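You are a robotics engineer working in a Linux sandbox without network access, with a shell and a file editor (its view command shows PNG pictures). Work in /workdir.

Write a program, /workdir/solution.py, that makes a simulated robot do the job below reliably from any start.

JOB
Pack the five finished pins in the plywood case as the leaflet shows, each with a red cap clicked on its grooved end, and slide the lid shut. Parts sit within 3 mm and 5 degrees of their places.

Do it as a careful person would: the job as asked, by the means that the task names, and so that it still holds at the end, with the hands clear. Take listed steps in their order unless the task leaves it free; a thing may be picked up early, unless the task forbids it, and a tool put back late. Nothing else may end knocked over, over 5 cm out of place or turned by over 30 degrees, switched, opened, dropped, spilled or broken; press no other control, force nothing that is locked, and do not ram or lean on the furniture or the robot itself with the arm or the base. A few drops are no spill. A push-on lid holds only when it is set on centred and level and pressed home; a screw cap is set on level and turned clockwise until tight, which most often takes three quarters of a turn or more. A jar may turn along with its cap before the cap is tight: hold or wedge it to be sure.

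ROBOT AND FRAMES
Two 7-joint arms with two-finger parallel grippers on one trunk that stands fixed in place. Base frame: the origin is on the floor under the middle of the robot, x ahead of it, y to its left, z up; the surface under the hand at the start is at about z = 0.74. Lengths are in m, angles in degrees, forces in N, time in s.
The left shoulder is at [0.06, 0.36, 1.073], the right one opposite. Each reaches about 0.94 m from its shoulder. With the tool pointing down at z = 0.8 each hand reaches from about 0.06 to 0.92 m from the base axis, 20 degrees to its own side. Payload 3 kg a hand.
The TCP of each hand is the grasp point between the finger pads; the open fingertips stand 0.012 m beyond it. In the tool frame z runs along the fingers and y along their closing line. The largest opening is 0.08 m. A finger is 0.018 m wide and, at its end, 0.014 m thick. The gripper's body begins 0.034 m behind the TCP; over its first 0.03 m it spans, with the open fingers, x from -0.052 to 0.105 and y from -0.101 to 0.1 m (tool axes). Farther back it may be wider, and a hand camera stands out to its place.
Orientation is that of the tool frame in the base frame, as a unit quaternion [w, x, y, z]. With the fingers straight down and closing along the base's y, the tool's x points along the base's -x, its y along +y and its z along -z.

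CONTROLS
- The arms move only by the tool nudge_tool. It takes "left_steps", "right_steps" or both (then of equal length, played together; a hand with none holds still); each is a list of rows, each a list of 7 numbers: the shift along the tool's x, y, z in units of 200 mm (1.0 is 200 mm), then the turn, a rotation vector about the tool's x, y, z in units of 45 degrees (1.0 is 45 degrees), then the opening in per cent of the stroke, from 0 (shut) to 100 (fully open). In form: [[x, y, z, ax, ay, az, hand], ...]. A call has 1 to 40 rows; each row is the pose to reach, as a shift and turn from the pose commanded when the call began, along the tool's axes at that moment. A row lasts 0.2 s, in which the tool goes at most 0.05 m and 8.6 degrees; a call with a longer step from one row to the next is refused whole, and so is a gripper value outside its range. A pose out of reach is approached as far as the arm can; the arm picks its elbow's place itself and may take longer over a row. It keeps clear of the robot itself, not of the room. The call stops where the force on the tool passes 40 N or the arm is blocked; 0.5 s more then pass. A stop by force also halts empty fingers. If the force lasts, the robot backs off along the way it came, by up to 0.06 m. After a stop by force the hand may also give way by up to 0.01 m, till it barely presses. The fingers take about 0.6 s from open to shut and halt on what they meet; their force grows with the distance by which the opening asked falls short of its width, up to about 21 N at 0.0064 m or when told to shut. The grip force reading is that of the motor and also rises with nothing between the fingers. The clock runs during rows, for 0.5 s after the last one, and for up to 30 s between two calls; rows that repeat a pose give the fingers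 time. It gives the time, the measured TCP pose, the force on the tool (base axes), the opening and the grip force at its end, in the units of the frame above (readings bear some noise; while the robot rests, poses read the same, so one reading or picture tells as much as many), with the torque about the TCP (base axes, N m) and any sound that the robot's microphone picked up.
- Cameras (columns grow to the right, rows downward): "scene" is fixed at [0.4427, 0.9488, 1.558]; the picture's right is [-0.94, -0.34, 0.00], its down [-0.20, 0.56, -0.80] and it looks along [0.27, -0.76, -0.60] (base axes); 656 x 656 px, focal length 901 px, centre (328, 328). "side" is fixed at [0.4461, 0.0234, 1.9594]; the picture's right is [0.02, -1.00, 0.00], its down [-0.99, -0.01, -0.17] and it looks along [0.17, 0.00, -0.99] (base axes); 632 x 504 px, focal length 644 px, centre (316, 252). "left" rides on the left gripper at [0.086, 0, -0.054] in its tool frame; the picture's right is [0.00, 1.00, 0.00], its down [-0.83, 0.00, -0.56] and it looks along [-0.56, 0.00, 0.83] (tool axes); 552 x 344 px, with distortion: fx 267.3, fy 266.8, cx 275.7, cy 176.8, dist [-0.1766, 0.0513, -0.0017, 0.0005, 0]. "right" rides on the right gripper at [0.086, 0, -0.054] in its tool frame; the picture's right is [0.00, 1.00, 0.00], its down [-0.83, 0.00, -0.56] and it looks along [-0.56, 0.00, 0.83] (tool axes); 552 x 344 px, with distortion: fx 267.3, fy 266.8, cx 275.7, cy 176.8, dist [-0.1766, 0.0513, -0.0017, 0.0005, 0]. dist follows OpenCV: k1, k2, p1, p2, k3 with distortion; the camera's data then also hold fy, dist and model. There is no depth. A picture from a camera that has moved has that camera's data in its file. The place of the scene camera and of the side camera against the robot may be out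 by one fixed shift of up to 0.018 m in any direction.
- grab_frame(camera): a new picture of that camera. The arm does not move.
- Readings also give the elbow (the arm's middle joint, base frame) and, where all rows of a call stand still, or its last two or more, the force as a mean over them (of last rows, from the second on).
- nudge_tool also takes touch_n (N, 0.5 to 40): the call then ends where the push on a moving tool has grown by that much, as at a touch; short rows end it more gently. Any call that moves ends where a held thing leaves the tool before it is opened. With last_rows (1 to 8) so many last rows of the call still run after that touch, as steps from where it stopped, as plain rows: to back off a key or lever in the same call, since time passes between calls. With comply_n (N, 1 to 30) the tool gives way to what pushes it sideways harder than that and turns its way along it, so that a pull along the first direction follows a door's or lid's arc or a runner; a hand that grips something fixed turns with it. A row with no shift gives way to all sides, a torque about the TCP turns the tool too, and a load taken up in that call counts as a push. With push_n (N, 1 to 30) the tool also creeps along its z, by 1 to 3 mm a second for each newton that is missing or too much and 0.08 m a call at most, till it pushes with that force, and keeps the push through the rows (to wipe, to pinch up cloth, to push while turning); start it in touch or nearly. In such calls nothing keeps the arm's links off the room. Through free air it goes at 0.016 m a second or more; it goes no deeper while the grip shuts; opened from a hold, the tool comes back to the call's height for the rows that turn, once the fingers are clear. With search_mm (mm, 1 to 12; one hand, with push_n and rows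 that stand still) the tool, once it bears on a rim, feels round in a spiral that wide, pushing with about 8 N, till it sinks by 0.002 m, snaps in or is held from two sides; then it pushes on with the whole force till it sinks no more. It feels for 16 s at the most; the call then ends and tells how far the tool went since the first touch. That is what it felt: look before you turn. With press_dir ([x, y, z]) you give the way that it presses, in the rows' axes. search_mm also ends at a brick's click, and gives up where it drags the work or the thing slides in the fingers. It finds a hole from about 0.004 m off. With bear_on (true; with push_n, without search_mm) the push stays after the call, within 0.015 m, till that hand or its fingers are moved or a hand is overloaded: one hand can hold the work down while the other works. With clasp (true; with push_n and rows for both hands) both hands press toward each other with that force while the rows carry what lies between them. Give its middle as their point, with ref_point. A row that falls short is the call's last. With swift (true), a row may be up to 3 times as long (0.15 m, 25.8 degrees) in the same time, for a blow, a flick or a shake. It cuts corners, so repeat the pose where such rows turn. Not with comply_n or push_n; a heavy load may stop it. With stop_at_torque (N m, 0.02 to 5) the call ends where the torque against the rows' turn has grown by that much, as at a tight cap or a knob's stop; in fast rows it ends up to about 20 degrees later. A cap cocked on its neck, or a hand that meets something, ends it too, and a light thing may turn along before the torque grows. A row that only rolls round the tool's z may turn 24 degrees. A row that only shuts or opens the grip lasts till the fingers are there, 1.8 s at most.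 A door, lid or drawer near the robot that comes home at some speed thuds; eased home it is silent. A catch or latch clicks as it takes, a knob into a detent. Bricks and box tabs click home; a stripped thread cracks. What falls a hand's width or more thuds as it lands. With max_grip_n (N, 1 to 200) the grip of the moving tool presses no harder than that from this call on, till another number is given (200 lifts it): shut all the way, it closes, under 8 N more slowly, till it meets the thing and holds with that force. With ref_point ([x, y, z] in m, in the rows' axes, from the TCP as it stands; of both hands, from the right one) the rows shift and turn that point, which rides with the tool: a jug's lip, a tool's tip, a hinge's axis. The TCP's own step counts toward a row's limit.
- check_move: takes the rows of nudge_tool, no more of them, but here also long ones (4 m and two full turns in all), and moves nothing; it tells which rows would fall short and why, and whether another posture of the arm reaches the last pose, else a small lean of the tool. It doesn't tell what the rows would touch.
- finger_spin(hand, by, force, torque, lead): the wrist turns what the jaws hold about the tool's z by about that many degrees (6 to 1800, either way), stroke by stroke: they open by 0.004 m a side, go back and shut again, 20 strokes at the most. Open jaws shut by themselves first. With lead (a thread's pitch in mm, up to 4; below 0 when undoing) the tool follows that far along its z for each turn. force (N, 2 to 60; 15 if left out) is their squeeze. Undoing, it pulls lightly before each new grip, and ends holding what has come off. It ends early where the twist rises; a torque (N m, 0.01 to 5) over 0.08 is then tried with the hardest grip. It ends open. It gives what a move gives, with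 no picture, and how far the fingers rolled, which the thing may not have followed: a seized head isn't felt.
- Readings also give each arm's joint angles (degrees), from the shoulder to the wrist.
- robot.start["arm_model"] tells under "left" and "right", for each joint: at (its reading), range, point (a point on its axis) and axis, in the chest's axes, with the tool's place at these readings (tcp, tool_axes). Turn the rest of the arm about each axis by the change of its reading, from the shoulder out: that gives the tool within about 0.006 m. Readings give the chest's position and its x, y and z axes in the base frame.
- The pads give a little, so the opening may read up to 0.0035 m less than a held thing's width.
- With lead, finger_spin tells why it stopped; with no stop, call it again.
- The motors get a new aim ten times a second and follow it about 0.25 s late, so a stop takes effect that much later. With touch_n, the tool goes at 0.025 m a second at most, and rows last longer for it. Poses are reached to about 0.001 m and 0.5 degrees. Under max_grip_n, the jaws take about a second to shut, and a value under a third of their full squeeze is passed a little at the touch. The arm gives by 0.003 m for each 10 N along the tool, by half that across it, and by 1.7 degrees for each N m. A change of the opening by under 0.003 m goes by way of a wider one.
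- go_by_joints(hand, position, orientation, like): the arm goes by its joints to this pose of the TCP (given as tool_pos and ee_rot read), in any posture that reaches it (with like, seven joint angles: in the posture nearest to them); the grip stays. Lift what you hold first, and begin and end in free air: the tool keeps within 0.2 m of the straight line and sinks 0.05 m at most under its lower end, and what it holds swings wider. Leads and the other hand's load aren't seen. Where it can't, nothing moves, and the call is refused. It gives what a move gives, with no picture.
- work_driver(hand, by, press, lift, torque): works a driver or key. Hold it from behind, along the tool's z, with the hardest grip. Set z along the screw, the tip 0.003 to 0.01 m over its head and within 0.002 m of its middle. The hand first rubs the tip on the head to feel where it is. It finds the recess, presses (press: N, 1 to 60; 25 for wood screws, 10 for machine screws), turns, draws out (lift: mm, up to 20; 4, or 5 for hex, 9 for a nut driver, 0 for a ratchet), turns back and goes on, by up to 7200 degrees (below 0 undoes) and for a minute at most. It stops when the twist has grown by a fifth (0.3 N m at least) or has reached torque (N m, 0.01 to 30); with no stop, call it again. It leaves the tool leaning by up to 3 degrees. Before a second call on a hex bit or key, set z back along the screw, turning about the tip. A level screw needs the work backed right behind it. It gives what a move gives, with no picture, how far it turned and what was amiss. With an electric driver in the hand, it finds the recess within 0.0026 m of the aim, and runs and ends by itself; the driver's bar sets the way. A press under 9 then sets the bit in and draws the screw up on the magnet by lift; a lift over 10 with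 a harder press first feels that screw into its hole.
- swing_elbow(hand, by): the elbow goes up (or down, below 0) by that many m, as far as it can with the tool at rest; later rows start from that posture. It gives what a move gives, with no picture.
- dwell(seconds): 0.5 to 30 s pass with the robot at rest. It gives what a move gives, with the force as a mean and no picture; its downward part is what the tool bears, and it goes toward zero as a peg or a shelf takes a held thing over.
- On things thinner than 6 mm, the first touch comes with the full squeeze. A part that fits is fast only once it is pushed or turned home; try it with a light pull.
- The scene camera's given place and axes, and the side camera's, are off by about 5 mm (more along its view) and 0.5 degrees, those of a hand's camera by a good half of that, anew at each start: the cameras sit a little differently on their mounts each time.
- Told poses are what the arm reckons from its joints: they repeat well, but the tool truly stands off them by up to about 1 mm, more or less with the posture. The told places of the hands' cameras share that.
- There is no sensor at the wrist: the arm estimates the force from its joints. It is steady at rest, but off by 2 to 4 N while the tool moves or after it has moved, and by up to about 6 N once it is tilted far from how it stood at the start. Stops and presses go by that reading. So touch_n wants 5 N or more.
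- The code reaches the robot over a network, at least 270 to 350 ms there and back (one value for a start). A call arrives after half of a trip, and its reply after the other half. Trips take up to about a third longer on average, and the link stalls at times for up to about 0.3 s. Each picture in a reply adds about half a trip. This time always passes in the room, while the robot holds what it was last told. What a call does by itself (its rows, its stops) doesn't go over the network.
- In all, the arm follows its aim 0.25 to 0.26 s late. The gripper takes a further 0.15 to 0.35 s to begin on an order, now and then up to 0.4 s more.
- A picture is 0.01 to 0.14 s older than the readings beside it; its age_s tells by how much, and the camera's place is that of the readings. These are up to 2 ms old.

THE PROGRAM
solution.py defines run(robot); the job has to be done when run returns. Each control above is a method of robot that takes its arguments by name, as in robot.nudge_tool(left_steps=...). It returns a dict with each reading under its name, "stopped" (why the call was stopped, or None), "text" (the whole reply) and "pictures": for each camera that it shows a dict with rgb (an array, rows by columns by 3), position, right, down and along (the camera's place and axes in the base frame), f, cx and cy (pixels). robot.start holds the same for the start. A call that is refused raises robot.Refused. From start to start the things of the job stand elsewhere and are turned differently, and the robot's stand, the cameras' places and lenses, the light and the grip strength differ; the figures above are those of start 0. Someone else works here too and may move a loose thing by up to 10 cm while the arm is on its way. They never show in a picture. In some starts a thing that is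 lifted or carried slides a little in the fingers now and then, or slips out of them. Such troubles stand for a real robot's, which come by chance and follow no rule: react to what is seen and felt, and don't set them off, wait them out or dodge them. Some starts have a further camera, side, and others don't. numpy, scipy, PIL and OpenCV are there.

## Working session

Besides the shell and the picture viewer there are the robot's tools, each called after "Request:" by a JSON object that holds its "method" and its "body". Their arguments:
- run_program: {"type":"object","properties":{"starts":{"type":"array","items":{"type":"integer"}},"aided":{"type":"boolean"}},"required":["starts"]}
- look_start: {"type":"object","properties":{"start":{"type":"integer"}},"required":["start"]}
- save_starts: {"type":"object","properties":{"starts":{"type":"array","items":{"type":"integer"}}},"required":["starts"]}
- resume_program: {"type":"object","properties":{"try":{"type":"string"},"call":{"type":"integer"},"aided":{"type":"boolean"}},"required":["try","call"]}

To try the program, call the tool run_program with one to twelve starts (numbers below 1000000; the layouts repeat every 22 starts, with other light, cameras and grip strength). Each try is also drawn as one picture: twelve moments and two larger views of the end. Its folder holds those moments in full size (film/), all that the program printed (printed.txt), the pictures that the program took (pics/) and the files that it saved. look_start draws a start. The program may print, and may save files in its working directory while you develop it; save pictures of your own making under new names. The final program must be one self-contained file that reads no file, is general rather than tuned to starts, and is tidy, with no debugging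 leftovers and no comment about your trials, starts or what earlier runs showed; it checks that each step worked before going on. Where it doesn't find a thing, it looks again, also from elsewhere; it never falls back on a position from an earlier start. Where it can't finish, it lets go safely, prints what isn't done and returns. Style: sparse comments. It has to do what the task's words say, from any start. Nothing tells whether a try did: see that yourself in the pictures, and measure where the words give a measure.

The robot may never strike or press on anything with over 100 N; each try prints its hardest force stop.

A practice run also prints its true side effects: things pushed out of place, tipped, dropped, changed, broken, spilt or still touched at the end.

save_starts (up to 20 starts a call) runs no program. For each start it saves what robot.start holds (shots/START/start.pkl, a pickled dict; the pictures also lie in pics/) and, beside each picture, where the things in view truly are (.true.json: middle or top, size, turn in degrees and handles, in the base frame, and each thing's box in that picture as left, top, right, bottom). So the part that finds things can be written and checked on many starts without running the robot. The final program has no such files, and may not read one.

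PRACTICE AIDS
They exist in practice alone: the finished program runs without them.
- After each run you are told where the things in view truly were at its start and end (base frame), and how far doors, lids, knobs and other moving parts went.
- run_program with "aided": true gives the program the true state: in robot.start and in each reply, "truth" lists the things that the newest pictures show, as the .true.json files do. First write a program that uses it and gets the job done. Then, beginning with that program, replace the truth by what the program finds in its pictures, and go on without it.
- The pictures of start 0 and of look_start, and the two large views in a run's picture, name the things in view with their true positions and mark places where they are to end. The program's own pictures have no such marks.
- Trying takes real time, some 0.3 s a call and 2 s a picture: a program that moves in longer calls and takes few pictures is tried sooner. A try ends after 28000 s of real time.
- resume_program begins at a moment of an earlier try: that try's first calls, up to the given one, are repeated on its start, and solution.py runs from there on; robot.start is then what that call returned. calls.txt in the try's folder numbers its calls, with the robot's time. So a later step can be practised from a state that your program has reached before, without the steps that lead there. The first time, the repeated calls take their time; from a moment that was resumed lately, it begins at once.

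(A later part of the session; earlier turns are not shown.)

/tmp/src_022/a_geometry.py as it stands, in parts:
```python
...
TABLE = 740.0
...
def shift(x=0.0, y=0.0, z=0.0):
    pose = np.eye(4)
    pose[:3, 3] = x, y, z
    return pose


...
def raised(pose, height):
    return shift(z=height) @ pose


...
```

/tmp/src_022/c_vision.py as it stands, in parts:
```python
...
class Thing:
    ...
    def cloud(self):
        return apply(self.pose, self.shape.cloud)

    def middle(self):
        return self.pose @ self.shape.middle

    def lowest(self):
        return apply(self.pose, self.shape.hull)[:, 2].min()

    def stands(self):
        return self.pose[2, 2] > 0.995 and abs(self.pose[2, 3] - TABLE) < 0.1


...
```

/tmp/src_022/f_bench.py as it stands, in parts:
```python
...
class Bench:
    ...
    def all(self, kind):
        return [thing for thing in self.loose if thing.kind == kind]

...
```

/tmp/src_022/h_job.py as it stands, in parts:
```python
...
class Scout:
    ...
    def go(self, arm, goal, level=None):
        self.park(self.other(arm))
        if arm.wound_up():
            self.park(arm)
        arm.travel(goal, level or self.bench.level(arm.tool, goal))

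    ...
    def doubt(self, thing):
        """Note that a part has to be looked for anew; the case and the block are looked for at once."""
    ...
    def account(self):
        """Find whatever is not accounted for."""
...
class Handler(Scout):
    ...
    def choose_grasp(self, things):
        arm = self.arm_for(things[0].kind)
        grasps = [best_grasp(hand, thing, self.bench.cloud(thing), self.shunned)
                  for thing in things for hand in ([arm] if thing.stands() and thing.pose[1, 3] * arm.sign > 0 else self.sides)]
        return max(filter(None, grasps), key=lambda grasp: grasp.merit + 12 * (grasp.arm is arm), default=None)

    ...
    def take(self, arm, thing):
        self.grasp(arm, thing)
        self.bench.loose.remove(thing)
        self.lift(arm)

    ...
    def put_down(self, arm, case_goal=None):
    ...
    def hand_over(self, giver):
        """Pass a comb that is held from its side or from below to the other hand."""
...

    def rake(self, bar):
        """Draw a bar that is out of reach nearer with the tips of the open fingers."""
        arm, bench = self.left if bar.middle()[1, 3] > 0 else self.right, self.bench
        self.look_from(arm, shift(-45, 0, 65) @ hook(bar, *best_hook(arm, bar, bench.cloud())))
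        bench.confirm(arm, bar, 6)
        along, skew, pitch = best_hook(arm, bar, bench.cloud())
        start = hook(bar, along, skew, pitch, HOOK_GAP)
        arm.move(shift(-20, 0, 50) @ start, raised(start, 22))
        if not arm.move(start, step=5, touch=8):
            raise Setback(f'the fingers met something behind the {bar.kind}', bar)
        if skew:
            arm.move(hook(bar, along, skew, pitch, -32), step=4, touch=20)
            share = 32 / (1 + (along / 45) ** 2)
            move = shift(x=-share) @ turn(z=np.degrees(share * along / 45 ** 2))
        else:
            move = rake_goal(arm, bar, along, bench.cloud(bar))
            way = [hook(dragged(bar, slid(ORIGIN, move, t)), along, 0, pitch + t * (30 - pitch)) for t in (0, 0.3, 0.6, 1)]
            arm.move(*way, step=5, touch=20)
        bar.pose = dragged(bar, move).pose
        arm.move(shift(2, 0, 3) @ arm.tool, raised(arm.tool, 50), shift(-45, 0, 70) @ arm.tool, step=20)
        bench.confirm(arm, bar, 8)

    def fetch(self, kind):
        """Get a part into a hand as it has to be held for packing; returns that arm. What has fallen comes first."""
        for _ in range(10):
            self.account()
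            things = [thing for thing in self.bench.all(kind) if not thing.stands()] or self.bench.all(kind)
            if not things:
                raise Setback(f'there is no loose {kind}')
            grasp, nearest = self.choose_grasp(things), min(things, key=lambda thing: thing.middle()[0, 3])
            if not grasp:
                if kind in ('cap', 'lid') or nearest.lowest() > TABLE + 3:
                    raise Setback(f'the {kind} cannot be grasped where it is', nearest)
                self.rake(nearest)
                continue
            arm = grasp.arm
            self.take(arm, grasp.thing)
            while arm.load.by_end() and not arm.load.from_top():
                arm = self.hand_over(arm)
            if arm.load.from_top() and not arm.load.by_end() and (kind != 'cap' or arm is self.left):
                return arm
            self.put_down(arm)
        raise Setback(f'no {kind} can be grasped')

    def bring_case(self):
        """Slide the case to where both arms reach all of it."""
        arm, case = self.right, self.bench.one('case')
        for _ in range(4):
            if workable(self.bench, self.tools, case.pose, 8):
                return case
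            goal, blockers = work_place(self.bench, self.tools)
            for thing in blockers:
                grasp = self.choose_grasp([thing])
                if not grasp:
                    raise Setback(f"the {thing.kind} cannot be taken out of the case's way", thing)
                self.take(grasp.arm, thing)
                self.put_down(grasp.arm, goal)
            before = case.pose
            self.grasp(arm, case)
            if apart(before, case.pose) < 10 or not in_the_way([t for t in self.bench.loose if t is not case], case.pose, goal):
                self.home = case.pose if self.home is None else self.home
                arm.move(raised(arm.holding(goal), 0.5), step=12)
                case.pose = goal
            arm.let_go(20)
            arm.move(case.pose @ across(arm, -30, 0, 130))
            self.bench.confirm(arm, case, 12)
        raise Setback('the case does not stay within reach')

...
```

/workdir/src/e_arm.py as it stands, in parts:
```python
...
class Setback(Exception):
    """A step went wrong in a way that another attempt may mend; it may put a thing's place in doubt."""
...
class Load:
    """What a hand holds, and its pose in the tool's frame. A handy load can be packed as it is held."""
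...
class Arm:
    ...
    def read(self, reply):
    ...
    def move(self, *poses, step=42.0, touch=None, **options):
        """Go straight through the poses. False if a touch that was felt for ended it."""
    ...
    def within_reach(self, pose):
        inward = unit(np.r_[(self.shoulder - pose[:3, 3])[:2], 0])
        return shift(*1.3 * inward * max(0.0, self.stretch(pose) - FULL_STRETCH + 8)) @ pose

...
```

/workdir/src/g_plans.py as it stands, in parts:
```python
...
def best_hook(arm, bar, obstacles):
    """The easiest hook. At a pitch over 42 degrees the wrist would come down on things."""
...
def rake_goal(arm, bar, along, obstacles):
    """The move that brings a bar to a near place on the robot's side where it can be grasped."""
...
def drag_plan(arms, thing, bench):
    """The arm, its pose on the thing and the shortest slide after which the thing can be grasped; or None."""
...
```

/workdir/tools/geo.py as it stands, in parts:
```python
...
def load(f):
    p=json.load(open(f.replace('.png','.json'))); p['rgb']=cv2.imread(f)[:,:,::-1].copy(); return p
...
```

```bash
cd /workdir && cat src/c_vision.py src/d_search.py; cat dev/debug.py; cat tools/build.sh
```

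```text
# ---------------------------------------------------------------- vision

@dataclass(eq=False)
class Thing:
    kind: str
    pose: np.ndarray
    score: float = 0.0

    @property
    def shape(self):
        return SHAPES[self.kind]

    def cloud(self):
        return apply(self.pose, self.shape.cloud)

    def middle(self):
        return self.pose @ self.shape.middle

    def lowest(self):
        return apply(self.pose, self.shape.hull)[:, 2].min()

    def stands(self):
        return self.pose[2, 2] > 0.995 and abs(self.pose[2, 3] - TABLE) < 0.1


class Shot:
    """A hand camera's picture, with the place it was taken from."""

    def __init__(self, picture, tool, opening, mount):
        self.lens, self.tool = picture, tool
        self.fingers = [tool @ turn(z=side) @ shift(y=opening / 2) for side in (0, 180)]
        self.told = self.told_pose(picture)
        self.pose = self.told @ mount
        rgb = np.asarray(picture['rgb'], np.float32)
        self.linear = cv2.GaussianBlur((rgb / 255) ** 2.2, (0, 0), 0.5)
        self.log = np.log(cv2.GaussianBlur(rgb, (0, 0), 0.8) + 12)
        du, dv = (cv2.Sobel(self.log, cv2.CV_32F, k, 1 - k, scale=1 / 8) for k in (1, 0))
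        self.tensor = np.stack([(du * du).sum(2), (du * dv).sum(2), (dv * dv).sum(2)], -1)

    @staticmethod
    def told_pose(picture):
        pose = shift(*1000 * np.array(picture['position']))
        axes = np.array([picture['right'], picture['down'], picture['along']]).T
        pose[:3, :3] = Rotation.from_matrix(axes).as_matrix()
        return pose

    def pixels(self, local):
        lens = self.lens
        k1, k2, p1, p2, k3 = lens.get('dist', (0,) * 5)
        depth = np.maximum(local[..., 2], 1.0)
        x, y = np.clip(local[..., 0] / depth, -3, 3), np.clip(local[..., 1] / depth, -3, 3)
        r = x * x + y * y
        gain = 1 + r * (k1 + r * (k2 + r * k3))
        u = x * gain + 2 * p1 * x * y + p2 * (r + 2 * x * x)
        v = y * gain + 2 * p2 * x * y + p1 * (r + 2 * y * y)
        return np.stack([lens['f'] * u + lens['cx'], lens.get('fy', lens['f']) * v + lens['cy']], -1)

    def project(self, points):
        return self.pixels(apply(inv(self.pose), points))

    def sees(self, points, others=()):
        """Which points are in the picture and not behind the fingers or the other things."""
        pixel = self.project(points)
        seen = np.all((pixel > 3) & (pixel < np.array(self.log.shape[1::-1]) - 4), axis=-1)
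        for shape, pose in [(FINGER, f) for f in self.fingers] + [(t.shape, t.pose) for t in others]:
            seen &= ~shape.hides(apply(inv(pose), points), apply(inv(pose), self.pose[:3, 3]))
        return seen

    def cover_fingers(self, image, value):
        for finger in self.fingers:
            cv2.fillConvexPoly(image, cv2.convexHull(self.project(apply(finger, FINGER_CORNERS)).astype(np.int32)), value)
        return image

    def outline(self, shape, pose, others):
        """Visible edge points: place on the shape, pixel, normal, edge number, pixels per camera mm."""
        points, directions, edge = shape.outline(apply(inv(pose), self.pose[:3, 3]))
        seen = self.sees(apply(pose, points), others)
        to_camera = inv(self.pose) @ pose
        local = apply(to_camera, points[seen])
        pixel = self.pixels(local)
        slope = np.stack([(self.pixels(local + 0.01 * e) - pixel) / 0.01 for e in np.eye(3)], -1)
        tangent = unit(np.einsum('nij,nj->ni', slope, directions[seen] @ to_camera[:3, :3].T))
        return points[seen], pixel, tangent[:, ::-1] * [-1, 1], edge[seen], slope

    def crispness(self, pixel, normal, plain):
        """From 0 to 1: how plainly an edge with that normal passes through each pixel."""
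        uu, uv, vv = np.moveaxis(sample(self.tensor, pixel), -1, 0)
        across = uu * normal[..., 0] ** 2 + 2 * uv * normal[..., 0] * normal[..., 1] + vv * normal[..., 1] ** 2
        lead = np.sqrt(across.clip(0)) - np.sqrt((uu + vv - across).clip(0))
        return np.tanh(lead.clip(0) / plain)

    def nearest_edges(self, pixel, normal, reach):
        """How far along each normal the picture has an edge, and how much to trust it."""
        steps = np.arange(-reach - 1, reach + 1.01, 0.5)
        line = pixel[:, None] + steps[:, None] * normal[:, None]
        side = 1.2 * normal[:, None, ::-1] * [-1, 1]
        values = sum(sample(self.linear, line + k * side, cv2.INTER_CUBIC) for k in (-1, 0, 1)) / 3
        change = np.linalg.norm(values[:, 2:] - values[:, :-2], axis=2)
        contrast = change / (np.linalg.norm(values[:, 1:-1], axis=2) + 0.02)
        peak = (change[:, 1:-1] >= change[:, :-2]) & (change[:, 1:-1] > change[:, 2:])
        merit = peak * np.tanh(contrast[:, 1:-1] / 0.3) * np.exp(-(steps[2:-2] / reach) ** 2)
        rows, best = np.arange(len(pixel)), merit.argmax(1) + 1
        a, b, c = (change[rows, best + k] for k in (-1, 0, 1))
        offset = steps[best + 1] + 0.25 * ((a - c) / np.minimum(a - 2 * b + c, -1e-9)).clip(-1, 1)
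        return offset, (merit.max(1) > 0) * ((contrast[rows, best] - 0.03) / 0.15).clip(0, 1)


def sample(image, pixel, mode=cv2.INTER_LINEAR, outside=0.0):
    pixel = np.asarray(pixel, np.float32)
    if not pixel.size:
        return np.zeros(pixel.shape[:-1] + image.shape[2:], np.float32)
    sheet = pixel if pixel.ndim == 3 else pixel[None]
    return cv2.remap(image, sheet, None, mode, borderValue=outside).reshape(pixel.shape[:-1] + image.shape[2:])


def motion(points, slope, to_camera):
    """Pixels per mm and per degree of the shape's six motions, for each point."""
    linear = slope @ to_camera[:3, :3]
    return np.concatenate([linear, np.radians(np.cross(points[:, None], linear))], 2)


def support(shots, shape, pose, others=()):
    """From 0 to 1: how much of a shape's outline the pictures show."""
    values = np.concatenate([shot.crispness(*shot.outline(shape, pose, others)[1:3], shape.plain) for shot in shots])
    return float(values.mean()) if len(values) >= 12 else 0.0


def align(shots, shape, pose, spans, about, others):
    """The best pose on a lattice that spans so far along each of the shape's motions."""
    views = []
    for shot in shots:
        points, pixel, normal, _, slope = shot.outline(shape, pose, others)
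        if len(points) >= 12:
            pick = np.linspace(0, len(points) - 1, min(len(points), 160 // len(shots))).astype(int)
            rate = motion(apply(inv(about), points[pick]), slope[pick], inv(shot.pose) @ pose @ about)
            views.append((shot, pixel[pick], normal[pick], rate))
    if not views:
        return pose
    speed = np.percentile(np.linalg.norm(np.concatenate([view[3] for view in views]), axis=1), 85, axis=0)
    halves = np.array(spans) * speed / 1.5
    while np.prod(2 * np.ceil(halves) + 1) > 9000:
        halves *= 0.9
    steps = grid(*[np.linspace(-s, s, 2 * int(n) + 1) for s, n in zip(spans, np.ceil(halves))]).reshape(-1, 6)
    merit = np.mean([shot.crispness(pixel + (steps @ rate.reshape(-1, 6).T).reshape(len(steps), -1, 2), normal, shape.plain).mean(1)
                     for shot, pixel, normal, rate in views], axis=0)
    merit -= 0.02 * ((steps / (np.array(spans) + 1e-9)) ** 2).sum(1)
    return moved(pose, steps[merit.argmax()], about)


def edge_equations(shot, shape, pose, reach, about, others):
    """Rates for the shape's and the camera's motions, the offsets to explain, and their weights."""
    points, pixel, normal, edge, slope = shot.outline(shape, pose, others)
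    offset, trust = shot.nearest_edges(pixel, normal, reach)
    if reach < 3.5:
        gap = pixel[:, None] - pixel
        crowded = (np.abs(gap).max(2) < 3) & (edge[:, None] != edge) & (np.abs(normal @ normal.T) > 0.8)
        trust = trust * np.where(crowded.any(1), 0.1, 1)
    to_camera = inv(shot.pose) @ pose
    own = motion(apply(inv(about), points), slope, to_camera @ about)
    camera = -motion(apply(to_camera, points), slope, np.eye(4))
    return np.einsum('ni,nij->nj', normal, np.concatenate([own, camera], 2)), offset, trust


def robust_step(rates, offset, trust, give, strayed, scale):
    step, stiffness = np.zeros(len(give)), 1 / (np.array(give) + 1e-4) ** 2
    for _ in range(8):
        weight = 0.5 * trust / (1 + ((offset - rates @ step) / scale) ** 2) ** 2
        step = np.linalg.solve(rates.T @ (rates * weight[:, None]) + np.diag(stiffness),
                               rates.T @ (weight * offset) - stiffness * strayed)
        scale = max(0.8 * scale, 0.4)
    return step


def fit(shots, kind, guess, give, spans=None, about=ORIGIN, others=()):
    """Lay a part's edges on the pictures'. give: how far each motion, in the frame about, may be off the guess."""
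    shape = SHAPES[kind]
    pose = guess if spans is None else align(shots, shape, guess, spans, about, others)
    for reach in (4, 3, 2, 2):
        rates, offset, trust = map(np.concatenate, zip(*[edge_equations(s, shape, pose, reach, about, others) for s in shots]))
        strayed = untwist(inv(guess @ about) @ pose @ about)
        pose = moved(pose, robust_step(rates[:, :6], offset, trust, give, strayed, reach / 2), about)
    return Thing(kind, pose, support(shots, shape, pose, others))


def refit(shot, thing, slack, others):
    """A thing that may have slid or turned a little on what it lies on."""
    lengthwise = {'beech comb': 1, 'black comb': 1, 'capped pin': 2}.get(thing.kind)
    slides = [np.eye(3)[lengthwise] * by for by in (0, -10, 10, -20, 20)] if lengthwise else [np.zeros(3)]
    about, turns = inv(thing.pose) @ shift(*thing.middle()[:3, 3]), thing.kind != 'cap' or not thing.stands()
    seen = [fit([shot], thing.kind, thing.pose @ shift(*slide), (6, 6, 0, 0, 0, 4 * turns),
                (slack, slack, 0, 0, 0, turns * slack / 2), about, others) for slide in slides]
    return max(seen, key=lambda found: found.score - apart(found.middle(), thing.middle()) / 250)


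# Where to begin looking for a held part: slid along the pads, sunk, and swung about the closing line.
Slips = namedtuple('Slips', 'slid sunk swung least')
SLIPS = {'capped pin': Slips(range(-54, 25, 6), [0], (0, -8, 8), 0.55), 'cap': Slips([0], (0, 4, 8), [0], 0.55),
         'beech comb': Slips(range(-12, 13, 6), (0, 5), (0, -8, 8), 0.52), 'black comb': Slips([0], [0], (0, -6, 6), 0.64),
         'lid': Slips(range(-12, 13, 6), (0, 5), (0, -8, 8), 0.55)}


def fit_held(shot, kind, grip):
    """A held part, and how far it has slid, sunk and swung in the fingers."""
    about, tries = inv(grip) @ shift(z=4), []
    give = (1.5, 0.6, 1.5, 1, 1, 0.5) if kind == 'cap' else (3, 0.6, 1.5, 1, 4, 0.5)
    for x, z, swing in product(*SLIPS[kind][:3]):
        guess = moved(shot.tool @ grip, (x, 0, z, 0, swing, 0), about)
        seen = fit([shot], kind, guess, give, (give[0], 0.6, 2.5, 0, give[4], 0), about)
        tries.append((seen, np.abs(untwist(inv(shot.tool @ grip @ about) @ seen.pose @ about)[::2])))
    return max(tries, key=lambda pair: pair[0].score - pair[1] @ [1 / 600, 1 / 150, 1 / 400])


def calibrate(shots, pose, others=()):
    """The camera's error on its mount, from several pictures of the case at rest."""
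    shape, count, mount, level = SHAPES['case'], len(shots), np.eye(4), pose
    poses = [fit([s], 'case', pose, (20, 20, 10, 0.5, 0.5, 10), (12, 12, 9, 0, 0, 0), others=others).pose for s in shots]
    give = np.r_[50, 50, 0.3, 0, 0, 20, 3, 3, 6, 0.4, 0.4, 0.4, np.tile([0.25, 0.25, 0.25, 0.03, 0.03, 0.03], count)]
    for reach in (4, 3, 3, 2, 2):
        blocks = []
        for k, shot in enumerate(shots):
            rates, offset, trust = edge_equations(shot, shape, poses[k], reach, ORIGIN, others)
            offset = offset + rates[:, :6] @ untwist(inv(pose) @ poses[k])
            blocks.append((np.c_[rates, np.kron(np.eye(count)[k], rates[:, :6])], offset, trust))
        rates, offset, trust = (np.concatenate(part) for part in zip(*blocks))
        start = np.r_[np.zeros(12), np.concatenate([untwist(inv(pose) @ p) for p in poses])]
        strayed = np.r_[untwist(inv(level) @ pose), untwist(mount), np.zeros(6 * count)]
        step = start + robust_step(rates, offset - rates @ start, trust, give, strayed + start, reach / 2)
        pose, mount = pose @ twist(step[:6]), mount @ twist(step[6:12])
        poses = [pose @ twist(own) for own in step[12:].reshape(count, 6)]
        for shot in shots:
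            shot.pose = shot.told @ mount
    scatter = max(apart(pose, p) for p in poses)
    return mount, Thing('case', pose, min(support([s], shape, pose, others) for s in shots)), scatter


# ---------------------------------------------------------------- finding things that stand on the table

def table_colour(shot):
    points = grid(np.arange(550, 980, 10), np.arange(-450, 450, 10), [TABLE]).reshape(-1, 3)
    colours = sample(shot.log, shot.project(points[shot.sees(points)]))
    redness = colours[:, 0] - colours[:, 1]
    return np.median(colours[redness <= np.percentile(redness, 60)], axis=0)


def ramp(values, low, high):
    return ((values - low) / (high - low)).clip(0, 1)


def tinted(shot, table, tint):
    """From 0 to 1: how far each pixel has that tint against the table's colour; 0.5 behind the fingers."""
    r, g, b = np.moveaxis(shot.log - table, -1, 0)
    red = ramp(r - g, 0.55, 0.75)
    image = {'red': red, 'wood': ramp(r - b, 0.25, 0.42) * (1 - red),
             'black': ramp(b - g + (r - g) / 2, 0.07, 0.17) * ramp(-g, -0.35, -0.1) * (1 - red)}[tint]
    return shot.cover_fingers(np.ascontiguousarray(image, np.float32), 0.5)


def rectangles(shot, image, size, middle, radius, yaws):
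    """Poses at which a box of that size on the table would show as a patch of the image, best first."""
    n = int((radius + np.hypot(size[0], size[1]) / 2 + 12) / 2)
    axis = 2.0 * np.arange(-n, n + 1)
    levels = [sample(image, shot.project(grid(middle[0] + axis, middle[1] + axis, [TABLE + z])[:, :, 0]), outside=0.5)
              for z in (0, size[2])]
    found = []
    for yaw in yaws:
        c, s = np.cos(np.radians(yaw)), np.sin(np.radians(yaw))
        warp = np.array([[c, s, n * (1 - c - s)], [-s, c, n * (1 - c + s)]])
        turned = [cv2.warpAffine(level, warp, level.shape, flags=cv2.WARP_INVERSE_MAP | 1) for level in levels]
        sides = []
        for k in (0, 1):
            window = (3, 2 * int(0.22 * size[1 - k]) + 1)[::2 * k - 1]
            strip = np.minimum(*[cv2.blur(level, window) for level in turned])
            inner, outer = round(size[k] / 4 - 2), round(size[k] / 4 + 2.5)
            sides += [np.roll(strip, way * inner, k) - np.roll(strip, way * outer, k) for way in (-1, 1)]
        merit = 0.7 * np.mean(sides, 0) + 0.3 * np.min(sides, 0)
        for i, j in np.argwhere((merit > 0.27) & (merit >= cv2.dilate(merit, np.ones((7, 7))))):
            x, y = c * axis[i] - s * axis[j], s * axis[i] + c * axis[j]
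            if np.hypot(x, y) < radius:
                found.append((merit[i, j], middle[0] + x, middle[1] + y, yaw))
    poses = []
    for _, x, y, yaw in sorted(found, reverse=True):
        if not any(covers(pose, size, (x, y, TABLE), 6) for pose in poses):
            poses.append(on_table(x, y, yaw))
    return poses


def covers(pose, size, points, margin):
    """Whether any of the points lies over a footprint grown by the margin."""
    return bool((np.abs(apply(inv(pose), points)[..., :2]) < np.array(size[:2]) / 2 + margin).all(-1).any())


Search = namedtuple('Search', 'tint size yaws least')
SEARCHES = {
    'case': Search('wood', (176, 190, 50), range(-56, 57, 4), 0.6),
    'lid': Search('wood', (167, 179, 4), range(-60, 61, 4), 0.65),
    'block': Search('wood', (70, 230, 32), range(-60, 61, 4), 0.6),
    'beech comb': Search('wood', (12, 169, 15), range(-90, 90, 3), 0.55),
    'black comb': Search('black', (12, 169, 17), range(-90, 90, 3), 0.58),
    'cap': Search('red', (15, 15, 18), (0,), 0.75),
    'capped pin': Search('red', None, None, 0.55),
}
ON_TABLE = (6, 6, 0, 0, 0, 4)


def find(shot, table, kind, middle, radius, others=()):
    """The things of a kind that stand on the table within the radius, best first."""
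    search, found = SEARCHES[kind], []
    spans = (3, 3, 0, 0, 0, 0) if kind == 'cap' else (4, 5, 0, 0, 0, 2)
    give = ON_TABLE if kind != 'cap' else (6, 6, 0, 0, 0, 0)
    for guess in rectangles(shot, tinted(shot, table, search.tint), search.size, middle, radius, search.yaws)[:9]:
        place = guess[:3, 3]
        if not (500 < place[0] < 1000) or any(covers(t.pose, t.shape.size, place, 3) for t in [*others, *found]):
            continue
        if shot.sees(apply(guess, SHAPES[kind].cloud), others).mean() < 0.6:
            continue
        thing = fit([shot], kind, guess, give, spans, others=others)
        if thing.score > search.least:
            found.append(thing)
    return sorted(found, key=lambda thing: -thing.score)




import pickle as _pk, sys as _sys, time as _time
np.set_printoptions(precision=1, suppress=True, linewidth=220)
_LOG = []; _OUT = open('trace.txt', 'w'); _N = [0]; _SNAP = {}; _JOB = [None]
def _where(depth=2):
    f = _sys._getframe(depth); names = []
    while f and len(names) < 3:
        n = f.f_code.co_name
        if not n.startswith(('_', '<')) and n not in ('move', 'play', 'go_by_joints', 'read', 'work', 'pack_next', 'look_from', 'refit'): names.append(n)
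        f = f.f_back
    return '<'.join(names)
def note(*a):
    print(*a, file=_OUT); _OUT.flush()
def _show(p): return np.r_[p[:3, 3] - [0, 0, TABLE], untwist(p)[3:]]
_read, _look, _fit = Arm.read, Arm.look, fit
def _r(self, reply):
    _N[0] += 1
    try: _read(self, reply)
    finally:
        y, l = self.yaw_and_lean(self.tool)
        note('%3d %5.1f' % (_N[0] - 2, reply['time_s']), self.side[0], _where(), self.tool[:3, 3] - [0, 0, TABLE], 'yaw %.1f' % y, l[:2], 'w %.1f' % self.opening,
             'F', np.array(reply[self.side + '_contact_force']), 'q', *self.joints.round().astype(int), self.heard, (self.stopped or '')[:130])
def _state(job):
    b = job.bench
    return dict(loose=[(t.kind, t.pose, t.score) for t in b.loose], packed=[SEATING.index(p) for p in b.packed], drawn=b.drawn, capped=b.capped, home=job.home,
                leads=job.leads.copy(), arms=[(a.mount, a.table, a.jaws, a.load and (a.load.kind, a.load.grip, a.load.width, a.load.side)) for a in (job.left, job.right)])
def _l(self):
    before = self.tool; shot = _look(self); _N[0] += 1
    shot.number = _N[0] - 2
    _LOG.append(dict(n=shot.number, side=self.side, opening=self.opening, mount=self.mount, table=self.table, truth=_TRUTH[0], where=_where(), fits=[],
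                     state=_JOB[0] and _state(_JOB[0])))
    shot.entry = _LOG[-1]
    note('%3d LOOK' % shot.number, self.side[0], _where(), 'drift', untwist(inv(before) @ self.tool)[:3])
    return shot
_TRUTH = [None]
def _p(self):
    r = self.robot.grab_frame(camera=self.side); _TRUTH[0] = r.get('truth'); return r['pictures'][self.side]
Arm.picture = _p
_NAMES = {'case': ('case', 29), 'lid': ('lid', 12), 'beech comb': ('beech', 10), 'black comb': ('black', 8.5), 'cap': ('cap', 9), 'pin': ('pin', 75), 'capped pin': ('pin', 75)}
def _true(t):
    if not _TRUTH[0] or t.kind not in _NAMES: return ''
    name, h = _NAMES[t.kind]; c = apply(t.pose, (0, 0, h))
    T = [o for o in _TRUTH[0] if name in o['name']]
    if not T: return ''
    o = min(T, key=lambda o: np.linalg.norm(1000 * np.array(o['centre']) - c))
    return 'ERR %s tilt %s/%.0f' % (c - 1000 * np.array(o['centre']), o['tilt'], np.degrees(np.arccos(t.pose[2, 2].clip(-1, 1)))) + ('' if 'pin' in t.kind or t.kind == 'cap' else ' yaw %.1f' % (heading(t.pose) - o['yaw'] - 90))
def _tell(shots, t, guess, ab=np.eye(4)):
    for shot in shots:
        if hasattr(shot, 'entry'): shot.entry['fits'].append((t.kind, t.pose, t.score))
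    note('      fit', _where(3), t.kind, _show(t.pose), 'd', untwist(inv(guess @ ab) @ t.pose @ ab), '%.2f' % t.score, _true(t))
    return t
def fit(shots, kind, guess, give, spans=None, about=ORIGIN, others=()):
    t = _fit(shots, kind, guess, give, spans, about, others)
    f = _sys._getframe(1)
    if {f.f_code.co_name, f.f_back.f_code.co_name} & {'fit_held', 'refit', 'find_stray'}: return t
    return _tell(shots, t, guess, about)
_fit_held, _refit, _find_stray = fit_held, refit, find_stray
def fit_held(shot, kind, grip):
    t, s = _fit_held(shot, kind, grip)
    return _tell([shot], t, shot.tool @ grip, inv(grip) @ shift(z=4)), s
def refit(shot, thing, slack, others):
    return _tell([shot], _refit(shot, thing, slack, others), thing.pose, thing.shape.middle)
def find_stray(shots, table, kind, place, known):
    t0 = _time.time(); t = _find_stray(shots, table, kind, place, known)
    shots[-1].entry['stray'] = (kind, place, [(k.kind, k.pose) for k in known])
    note('      STRAY', kind, np.array(place), 'found' if t else 'none', '%.0fs' % (_time.time() - t0))
    return t and _tell(shots, t, t.pose)
Arm.read, Arm.look = _r, _l
_init, _next, _draw_back = Job.__init__, Job.pack_next, Job.draw_back
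def _i(self, robot):
    _init(self, robot); _JOB[0] = self
    s = globals().get('RESUME')
    if s:
        s = _pk.loads(s); b = self.bench; _N[0] += s['n']
        b.loose, b.packed, b.drawn, b.capped, self.home, self.leads = [Thing(*t) for t in s['loose']], [SEATING[k] for k in s['packed']], s['drawn'], s['capped'], s['home'], s['leads']
        for a, (mount, table, jaws, load) in zip((self.left, self.right), s['arms']):
            a.mount, a.table, a.jaws, a.load = mount, table, jaws, load and Load(*load)
def _n(self):
    _SNAP[_N[0] - 2] = dict(_state(self), n=_N[0] - 2); note('      SNAP', _N[0] - 2, self.bench.todo()[0].kind, len(self.bench.packed))
    _next(self)
Job.__init__, Job.pack_next = _i, _n
_print = print
def print(*a, **k):
    if 'file' not in k: _print('[%d]' % (_N[0] - 2), *a); _print('#####', *a, file=_OUT)
    else: _print(*a, **k)
_run = run
def run(robot):
    try: _run(robot)
    finally: _pk.dump(_LOG, open('log.pkl', 'wb')); _pk.dump(_SNAP, open('snap.pkl', 'wb'))
#!/bin/bash
# build.sh final | build.sh [extra dev files]
cd /workdir
if [ "$1" = final ]; then cat src/[a-z]_*.py > solution.py; else cat src/[a-z]_*.py "$@" dev/debug.py > solution.py; fi
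python3 -m py_compile solution.py && wc -l solution.py
```

```bash
cd /workdir && cat tools/ed.py && ./py - <<'EOF'
from ed import *
s=open('src/h_job.py').read()
old=s[s.index("    def fetch(self, kind):"):s.index("    def bring_case(self):")]
new='''    def drag(self, thing):
        """Slide a thing out into the open with the shut fingers bearing on it."""
        plan = drag_plan(self.sides, thing, self.bench)
        if not plan:
            raise Setback(f'the {thing.kind} cannot be grasped where it is', thing)
        arm, start, slide = plan
        arm.jaws = 0.0
        self.go(arm, raised(start, 25))
        self.doubt(thing)
        if not arm.move(raised(start, -6), step=3, touch=6):
            arm.move(shift(*slide) @ arm.tool, step=6, push_n=8, press_dir=(-arm.tool[2, :3]).tolist())
            self.doubt(Thing(thing.kind, shift(*slide) @ thing.pose))
        arm.move(arm.within_reach(raised(arm.tool, 40)), step=20)

    def fetch(self, kind):
        """Get a part into a hand as it has to be held for packing; returns that arm. What has fallen comes first."""
        for _ in range(10):
            self.account()
            things = [thing for thing in self.bench.all(kind) if not thing.stands()] or self.bench.all(kind)
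            if not things:
                raise Setback(f'there is no loose {kind}')
            grasp, nearest = self.choose_grasp(things), min(things, key=lambda thing: thing.middle()[0, 3])
            if not grasp:
                (self.rake if self.can_rake(nearest) else self.drag)(nearest)
                continue
            arm = grasp.arm
            self.take(arm, grasp.thing)
            while arm.load.pass_on:
                arm = self.hand_over(arm)
            if arm.load.handy:
                return arm
            self.put_down(arm)
        raise Setback(f'no {kind} can be grasped')

'''
s=s.replace(old,new)
s=s.replace('''    def rake(self, bar):
        """Draw a bar that is out of reach nearer with the tips of the open fingers."""
        arm, bench = self.left if bar.middle()[1, 3] > 0 else self.right, self.bench
''','''    def nearer_arm(self, thing):
        return self.left if thing.middle()[1, 3] > 0 else self.right

    def can_rake(self, bar):
        if bar.kind in ('cap', 'lid') or bar.lowest() > TABLE + 3:
            return False
        try:
            along, skew, _ = best_hook(self.nearer_arm(bar), bar, self.bench.cloud())
            return bool(skew) or rake_goal(self.nearer_arm(bar), bar, along, self.bench.cloud(bar)) is not None
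        except Setback:
            return False

    def rake(self, bar):
        """Draw a bar that is out of reach nearer with the tips of the open fingers."""
        arm, bench = self.nearer_arm(bar), self.bench
''')
open('src/h_job.py','w').write(s)
s=open('dev/debug.py').read()
s=s.replace("a.load.width, a.load.side)","a.load.width, a.load.handy, a.load.pass_on)")
s=s.replace("load and Load(*load)","load and Load(*load[:3], *(load[3:] if len(load) > 4 else ()))")
open('dev/debug.py','w').write(s)
EOF
tools/build.sh; cat tools/cover.py; cat dev/x_drop.py; cat tools/plan_test.py
```

```text
def sub(f,a,b,c=1):
    f='/workdir/'+f; s=open(f).read(); assert a in s,(f,a); open(f,'w').write(s.replace(a,b,c))
def between(f,a,b,new):
    f='/workdir/'+f; s=open(f).read(); i=s.index(a); j=s.index(b,i) if b else len(s); open(f,'w').write(s[:i]+new+s[j:])
1962 solution.py
from dev import *
import types
class R:
    start=pickle.load(open('/workdir/shots/0/start.pkl','rb'))
def scene(n,kind,rng):
    job=Job(R()); b=job.bench; b.loose=true_things(n); case=b.one('case')
    goal,blockers=work_place(b,job.tools); case.pose=goal
    b.loose=[t for t in b.loose if t not in blockers or t.kind!='cap']
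    k={'beech comb':rng.integers(0,2),'cap':rng.integers(2,7),'capped pin':rng.integers(2,7),'black comb':rng.integers(7,9),'lid':9}[kind]
    b.packed=SEATING[:k]; b.drawn=int(np.clip(k-2+(kind=='capped pin'),0,5))
    for name,left in (('beech comb',max(0,2-k)),('black comb',min(2,9-k)),('cap',5-b.drawn)):
        L=sorted(b.all(name),key=lambda t:-t.pose[0,3]); src=L[max(0,left-1)] if L else None
        if name==kind: origin=src.pose[:2,3]; left-=1
        for t in L[left:]: b.loose.remove(t)
    if kind=='capped pin': origin=b.hole(b.drawn-1)[:2,3]
    if kind=='lid': origin=b.one('lid').pose[:2,3]; b.loose.remove(b.one('lid'))
    end=b.hole(b.drawn)[:2,3] if kind=='cap' else (case.pose@SEATING[k].pose@SEATING[k].shape.middle)[:2,3]
    return job,origin,end
def H(b,xy):
    z=np.full(len(xy),TABLE)
    for t in b.around():
        for s in t.shape.planes:
            P=s@inv(t.pose); c=P[:,2]; v=-(xy@P[:,:2].T+P[:,3])
            up=(v[:,c>1e-6]/c[c>1e-6]).min(1); lo=(v[:,c<-1e-6]/c[c<-1e-6]).max(1); ok=(v[:,np.abs(c)<=1e-6]>=0).all(1)&(up>=lo)
            z=np.where(ok,np.maximum(z,up),z)
    return z
def drop(b,kind,origin,end,rng):
    shape=SHAPES[kind]
    while True:
        t=min(1,rng.uniform(0,1.3)); near=t==1 and kind!='cap'
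        xy=origin+t*(end-origin)+rng.normal(0,{'cap':60}.get(kind,12 if near else 35),2)
        base=heading(b.one('case').pose)+(0 if kind=='capped pin' else 90)
        yaw=base+rng.normal(0,12) if near else rng.uniform(0,360) if kind in('cap','capped pin') else base+rng.normal(0,30)
        side=rng.choice([0,90,-90,180],p=[.3,.3,.3,.1]); L=9 if kind=='cap' else 76 if kind=='capped pin' else 84
        w,h=(17,17) if kind=='cap' else (12,12) if kind=='capped pin' else shape.size[[2,0] if side%180 else [0,2]]
        d=turn(z=yaw)[:2,0]; n=turn(z=yaw)[:2,1]; s=np.linspace(-L,L,57)
        z=np.max([H(b,xy+s[:,None]*d+u*n) for u in(-w/2,0,w/2)],0)
        if kind=='capped pin': z[-7:]+=2.5
        if z.max()>TABLE+70 or not over_the_table(np.r_[xy,0],-20) or (xy+s[:,None]*d)[:,0].max()>945: continue
        slopes=np.linspace(-1,1,401); c=(z[None]-slopes[:,None]*s).max(1); k=np.argmin(c+1e-6*np.abs(slopes)); a=np.degrees(np.arctan(slopes[k]))
        if abs(a)>(3 if kind=='cap' else 40): continue
        F=shift(*xy,c[k]+h/2/np.cos(np.radians(a)))@turn(z=yaw)@turn(y=-a)
        if kind=='cap': P=F@turn(y=[0,90,90,180][[0,90,-90,180].index(side)])
        elif kind=='capped pin': P=F@turn(y=90)
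        else: P=F@turn(z=-90)@turn(y=side)
        return Thing(kind,squared(kind,P@inv(shape.middle)))
def where(b,t):
    on=[o.kind for o in b.loose if o is not t and o.kind in('case','block','lid') and covers(o.pose,o.shape.size,t.cloud(),0)]
    return '+'.join(on) or 'table'
def one(a):
    kind,seed=a; rng=np.random.default_rng(seed); job,o,e=scene(seed%22,kind,rng); b=job.bench
    t=drop(b,kind,o,e,rng); b.loose.append(t); t0=time.time(); w=where(b,t); res='FAIL'
    g=job.choose_grasp([t])
    if g:
        res='handy' if g.hold.load.handy else 'pass' if g.hold.load.pass_on else 'regrasp'
        if res=='regrasp':
            b.loose.remove(t); g.arm.load=g.hold.load; g.arm.tool=t.pose@g.hold.tool
            try: free_spot(b,g.arm,b.one('case').pose)
            except Setback: res='NOSPOT'
    else:
        res=job.plan_freeing(t) if hasattr(job,'plan_freeing') else None
        arm=job.left if t.middle()[1,3]>0 else job.right
        try:
            if kind=='cap' or t.lowest()>TABLE+3: raise Setback('')
            al,sk,_=best_hook(arm,t,b.cloud()); sk or rake_goal(arm,t,al,b.cloud(t)); res='rake'
        except Setback: res='drag' if drag_plan(list(job.sides),t,b) else 'FAIL'
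    return kind,seed,w,res,time.time()-t0,b,t
def picture(b,t,text):
    im=np.full((330,420,3),255,np.uint8); px=lambda p:np.c_[210-p[:,1]*0.55,330-(p[:,0]-500)*0.7*0.55/0.7*1.2].astype(np.int32)
    px=lambda p:np.c_[230-p[:,1]*0.6,320-(p[:,0]-500)*0.6].astype(np.int32)
    for o in [x for x in b.around(t)]+[t]:
        cv2.polylines(im,[cv2.convexHull(px(apply(o.pose,o.shape.hull)))],True,(0,0,255) if o is t else (90,90,90),2 if o is t else 1)
    cv2.putText(im,text,(4,14),0,0.45,(0,0,0),1); return im
if __name__=='__main__':
    from multiprocessing import Pool
    N=int(sys.argv[1]); kinds=[k for k in ('beech comb','cap','capped pin','black comb') if len(sys.argv)<3 or k.split()[0] in sys.argv[2:]]
    with Pool(2) as p: Rs=p.map(one,[(k,s) for k in kinds for s in range(N)],1)
    for k in kinds:
        print(k,dict(Counter(r[3] for r in Rs if r[0]==k)),'bad:',dict(Counter(r[2] for r in Rs if r[0]==k and r[3].isupper())),'max %.0fs'%max(r[4] for r in Rs if r[0]==k))
    bad=[picture(r[5],r[6],'%s %d %s z%.0f t%.0f s%.0f'%(r[0][:6],r[1],r[3],r[6].middle()[2,3]-TABLE,np.degrees(np.arcsin(r[6].pose[2,2 if 'cap' in r[0] else 1])),np.degrees(np.arccos(r[6].pose[2,2])))) for r in Rs if r[3].isupper()]
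    if bad: tile(bad[:20],'/workdir/view/a.png',5)


_TOTAL = {'beech comb': 40, 'cap': 110, 'capped pin': 300, 'black comb': 50, 'lid': 25}
_KINDS = globals().get('DROP_KINDS', list(_TOTAL))
_DUE = {}
def _due(arm, rows):
    if not _DUE:
        rng = np.random.default_rng(int(np.asarray(arm.robot.start['pictures']['scene']['rgb']).sum()) + globals().get('DROP_SEED', 0) if 'scene' in arm.robot.start['pictures'] else globals().get('DROP_SEED', 0))
        _DUE.update({k: sorted(rng.integers(2, n, _KINDS.count(k))) for k, n in _TOTAL.items()}, case=[])
    due = _DUE[arm.load.kind]
    due[:] = [d - rows for d in due]
    if due and due[0] < 0:
        return max(0, due.pop(0) + rows)
def _release(arm, steps, k):
    steps = list(steps[:k + 4]); steps += [steps[-1]] * (k + 4 - len(steps))
    rows = [[*map(float, s / [200, 200, 200, 45, 45, 45]), (arm.load.width + 5) / 0.8 * (i >= k)] for i, s in enumerate(steps)]
    load, arm.load = arm.load, None
    arm.read(arm.robot.nudge_tool(**{arm.side + '_steps': rows}))
    arm.read(arm.robot.nudge_tool(**{arm.side + '_steps': [[0] * 6 + [rows[-1][6]]]}))
    print('INJECTED drop of', load.kind, 'at', (arm.tool[:3, 3] - [0, 0, TABLE]).round())
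    arm.load = load
    _play(arm, [np.zeros(6)])
_play, _swing = Arm.play, Arm.swing
def _pl(self, steps, **o):
    if self.load and not o and len(steps) > 2 and _sys._getframe(2).f_code.co_name in ('travel', 'rise', 'lift', 'draw_pin'):
        k = _due(self, len(steps))
        if k is not None and self.tool[2, 3] + 0 > 0:
            return _release(self, steps, k)
    _play(self, steps, **o)
Arm.play = _pl
class _Robot:
    def __init__(self, robot): self._r = robot
    def __getattr__(self, name): return getattr(self._r, name)
    def go_by_joints(self, hand, **k):
        arm = getattr(_JOB[0], hand)
        if arm.load and _due(arm, 15) is not None:
            _release(arm, [np.zeros(6)], 0)
        return self._r.go_by_joints(hand=hand, **k)
_run0 = run
def run(robot): _run0(_Robot(robot))
from dev import *
import layouts
class R:
    start=pickle.load(open('/workdir/shots/0/start.pkl','rb'))
lean=lambda t:np.degrees(np.arccos(np.clip(-t[2,2],-1,1)))
job=Job(R)
for n in (map(int,sys.argv[1:]) if sys.argv[1:] else range(22)):
    t0=time.time()
    b=job.bench=Bench(); b.loose=true_things(n); case=b.one('case')
    try: goal,bl=work_place(b,job.tools)
    except Setback as e: print(n,e); continue
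    out=f'{n} {show(case.pose)[[0,1,5]].round().astype(int)}->{show(goal)[[0,1,5]].round().astype(int)} {[t.kind for t in bl] or ""}'
    for t in bl:
        g=job.choose_grasp([t])
        if not g: out+=' NOGRASP'; continue
        arm=g.arm; arm.load=g.hold.load; b.loose.remove(t); arm.tool=t.pose@g.hold.tool; p0=t.pose
        t.pose=squared(t.kind,free_spot(b,arm,goal)@arm.load.grip); arm.load=None; b.loose.append(t)
        out+=' %.0f>%.0f%s '%(g.merit,apart(p0,t.pose),'' if t.stands() else 'NOSTAND')
    case.pose=goal
    def combs(kind):
        o=''
        for k in range(2):
          try:
            for _ in range(6):
                g=job.choose_grasp(b.all(kind))
                if g: break
                t=min(b.all(kind),key=lambda c:c.pose[0,3]); arm=job.left if t.pose[1,3]>0 else job.right
                al,sk,p=best_hook(arm,t,b.cloud()); o+=' [%d %d %d s%.0f i%.0f'%(al,sk,p,arm.stretch(hook(t,al,sk,p,HOOK_GAP)),arm.inward(hook(t,al,sk,p,HOOK_GAP)))
                if sk: share = 32 / (1 + (al / 45) ** 2); mv=shift(x=-share) @ turn(z=np.degrees(share * al / 45 ** 2))
                else: mv=rake_goal(arm,t,al,b.cloud(t))
                gl=dragged(t,mv).pose; o+=' d%.0f]'%apart(gl,t.pose); t.pose=gl
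            o+=' %s%.0f/l%.0f/%.0f'%(g.arm.side[0],g.merit,lean(g.thing.pose@g.hold.tool),-g.hold.load.grip[0,3]); b.loose.remove(g.thing)
          except Setback as e: o+=' '+str(e).upper(); b.loose.remove(t)
        return o
    out+=combs('beech comb')+' |'
    for k in range(5):
        g=job.choose_grasp(b.all('cap')); out+=' %s%.0f'%(g.arm.side[0],g.merit) if g else ' NOCAP'; b.loose.remove(g.thing); b.drawn+=1
    out+=' |'+combs('black comb'); g=job.choose_grasp(b.all('lid')); out+=' lid %.0f'%g.merit if g else ' NOLID'
    print(out,'%.0fs'%(time.time()-t0),flush=True)
```

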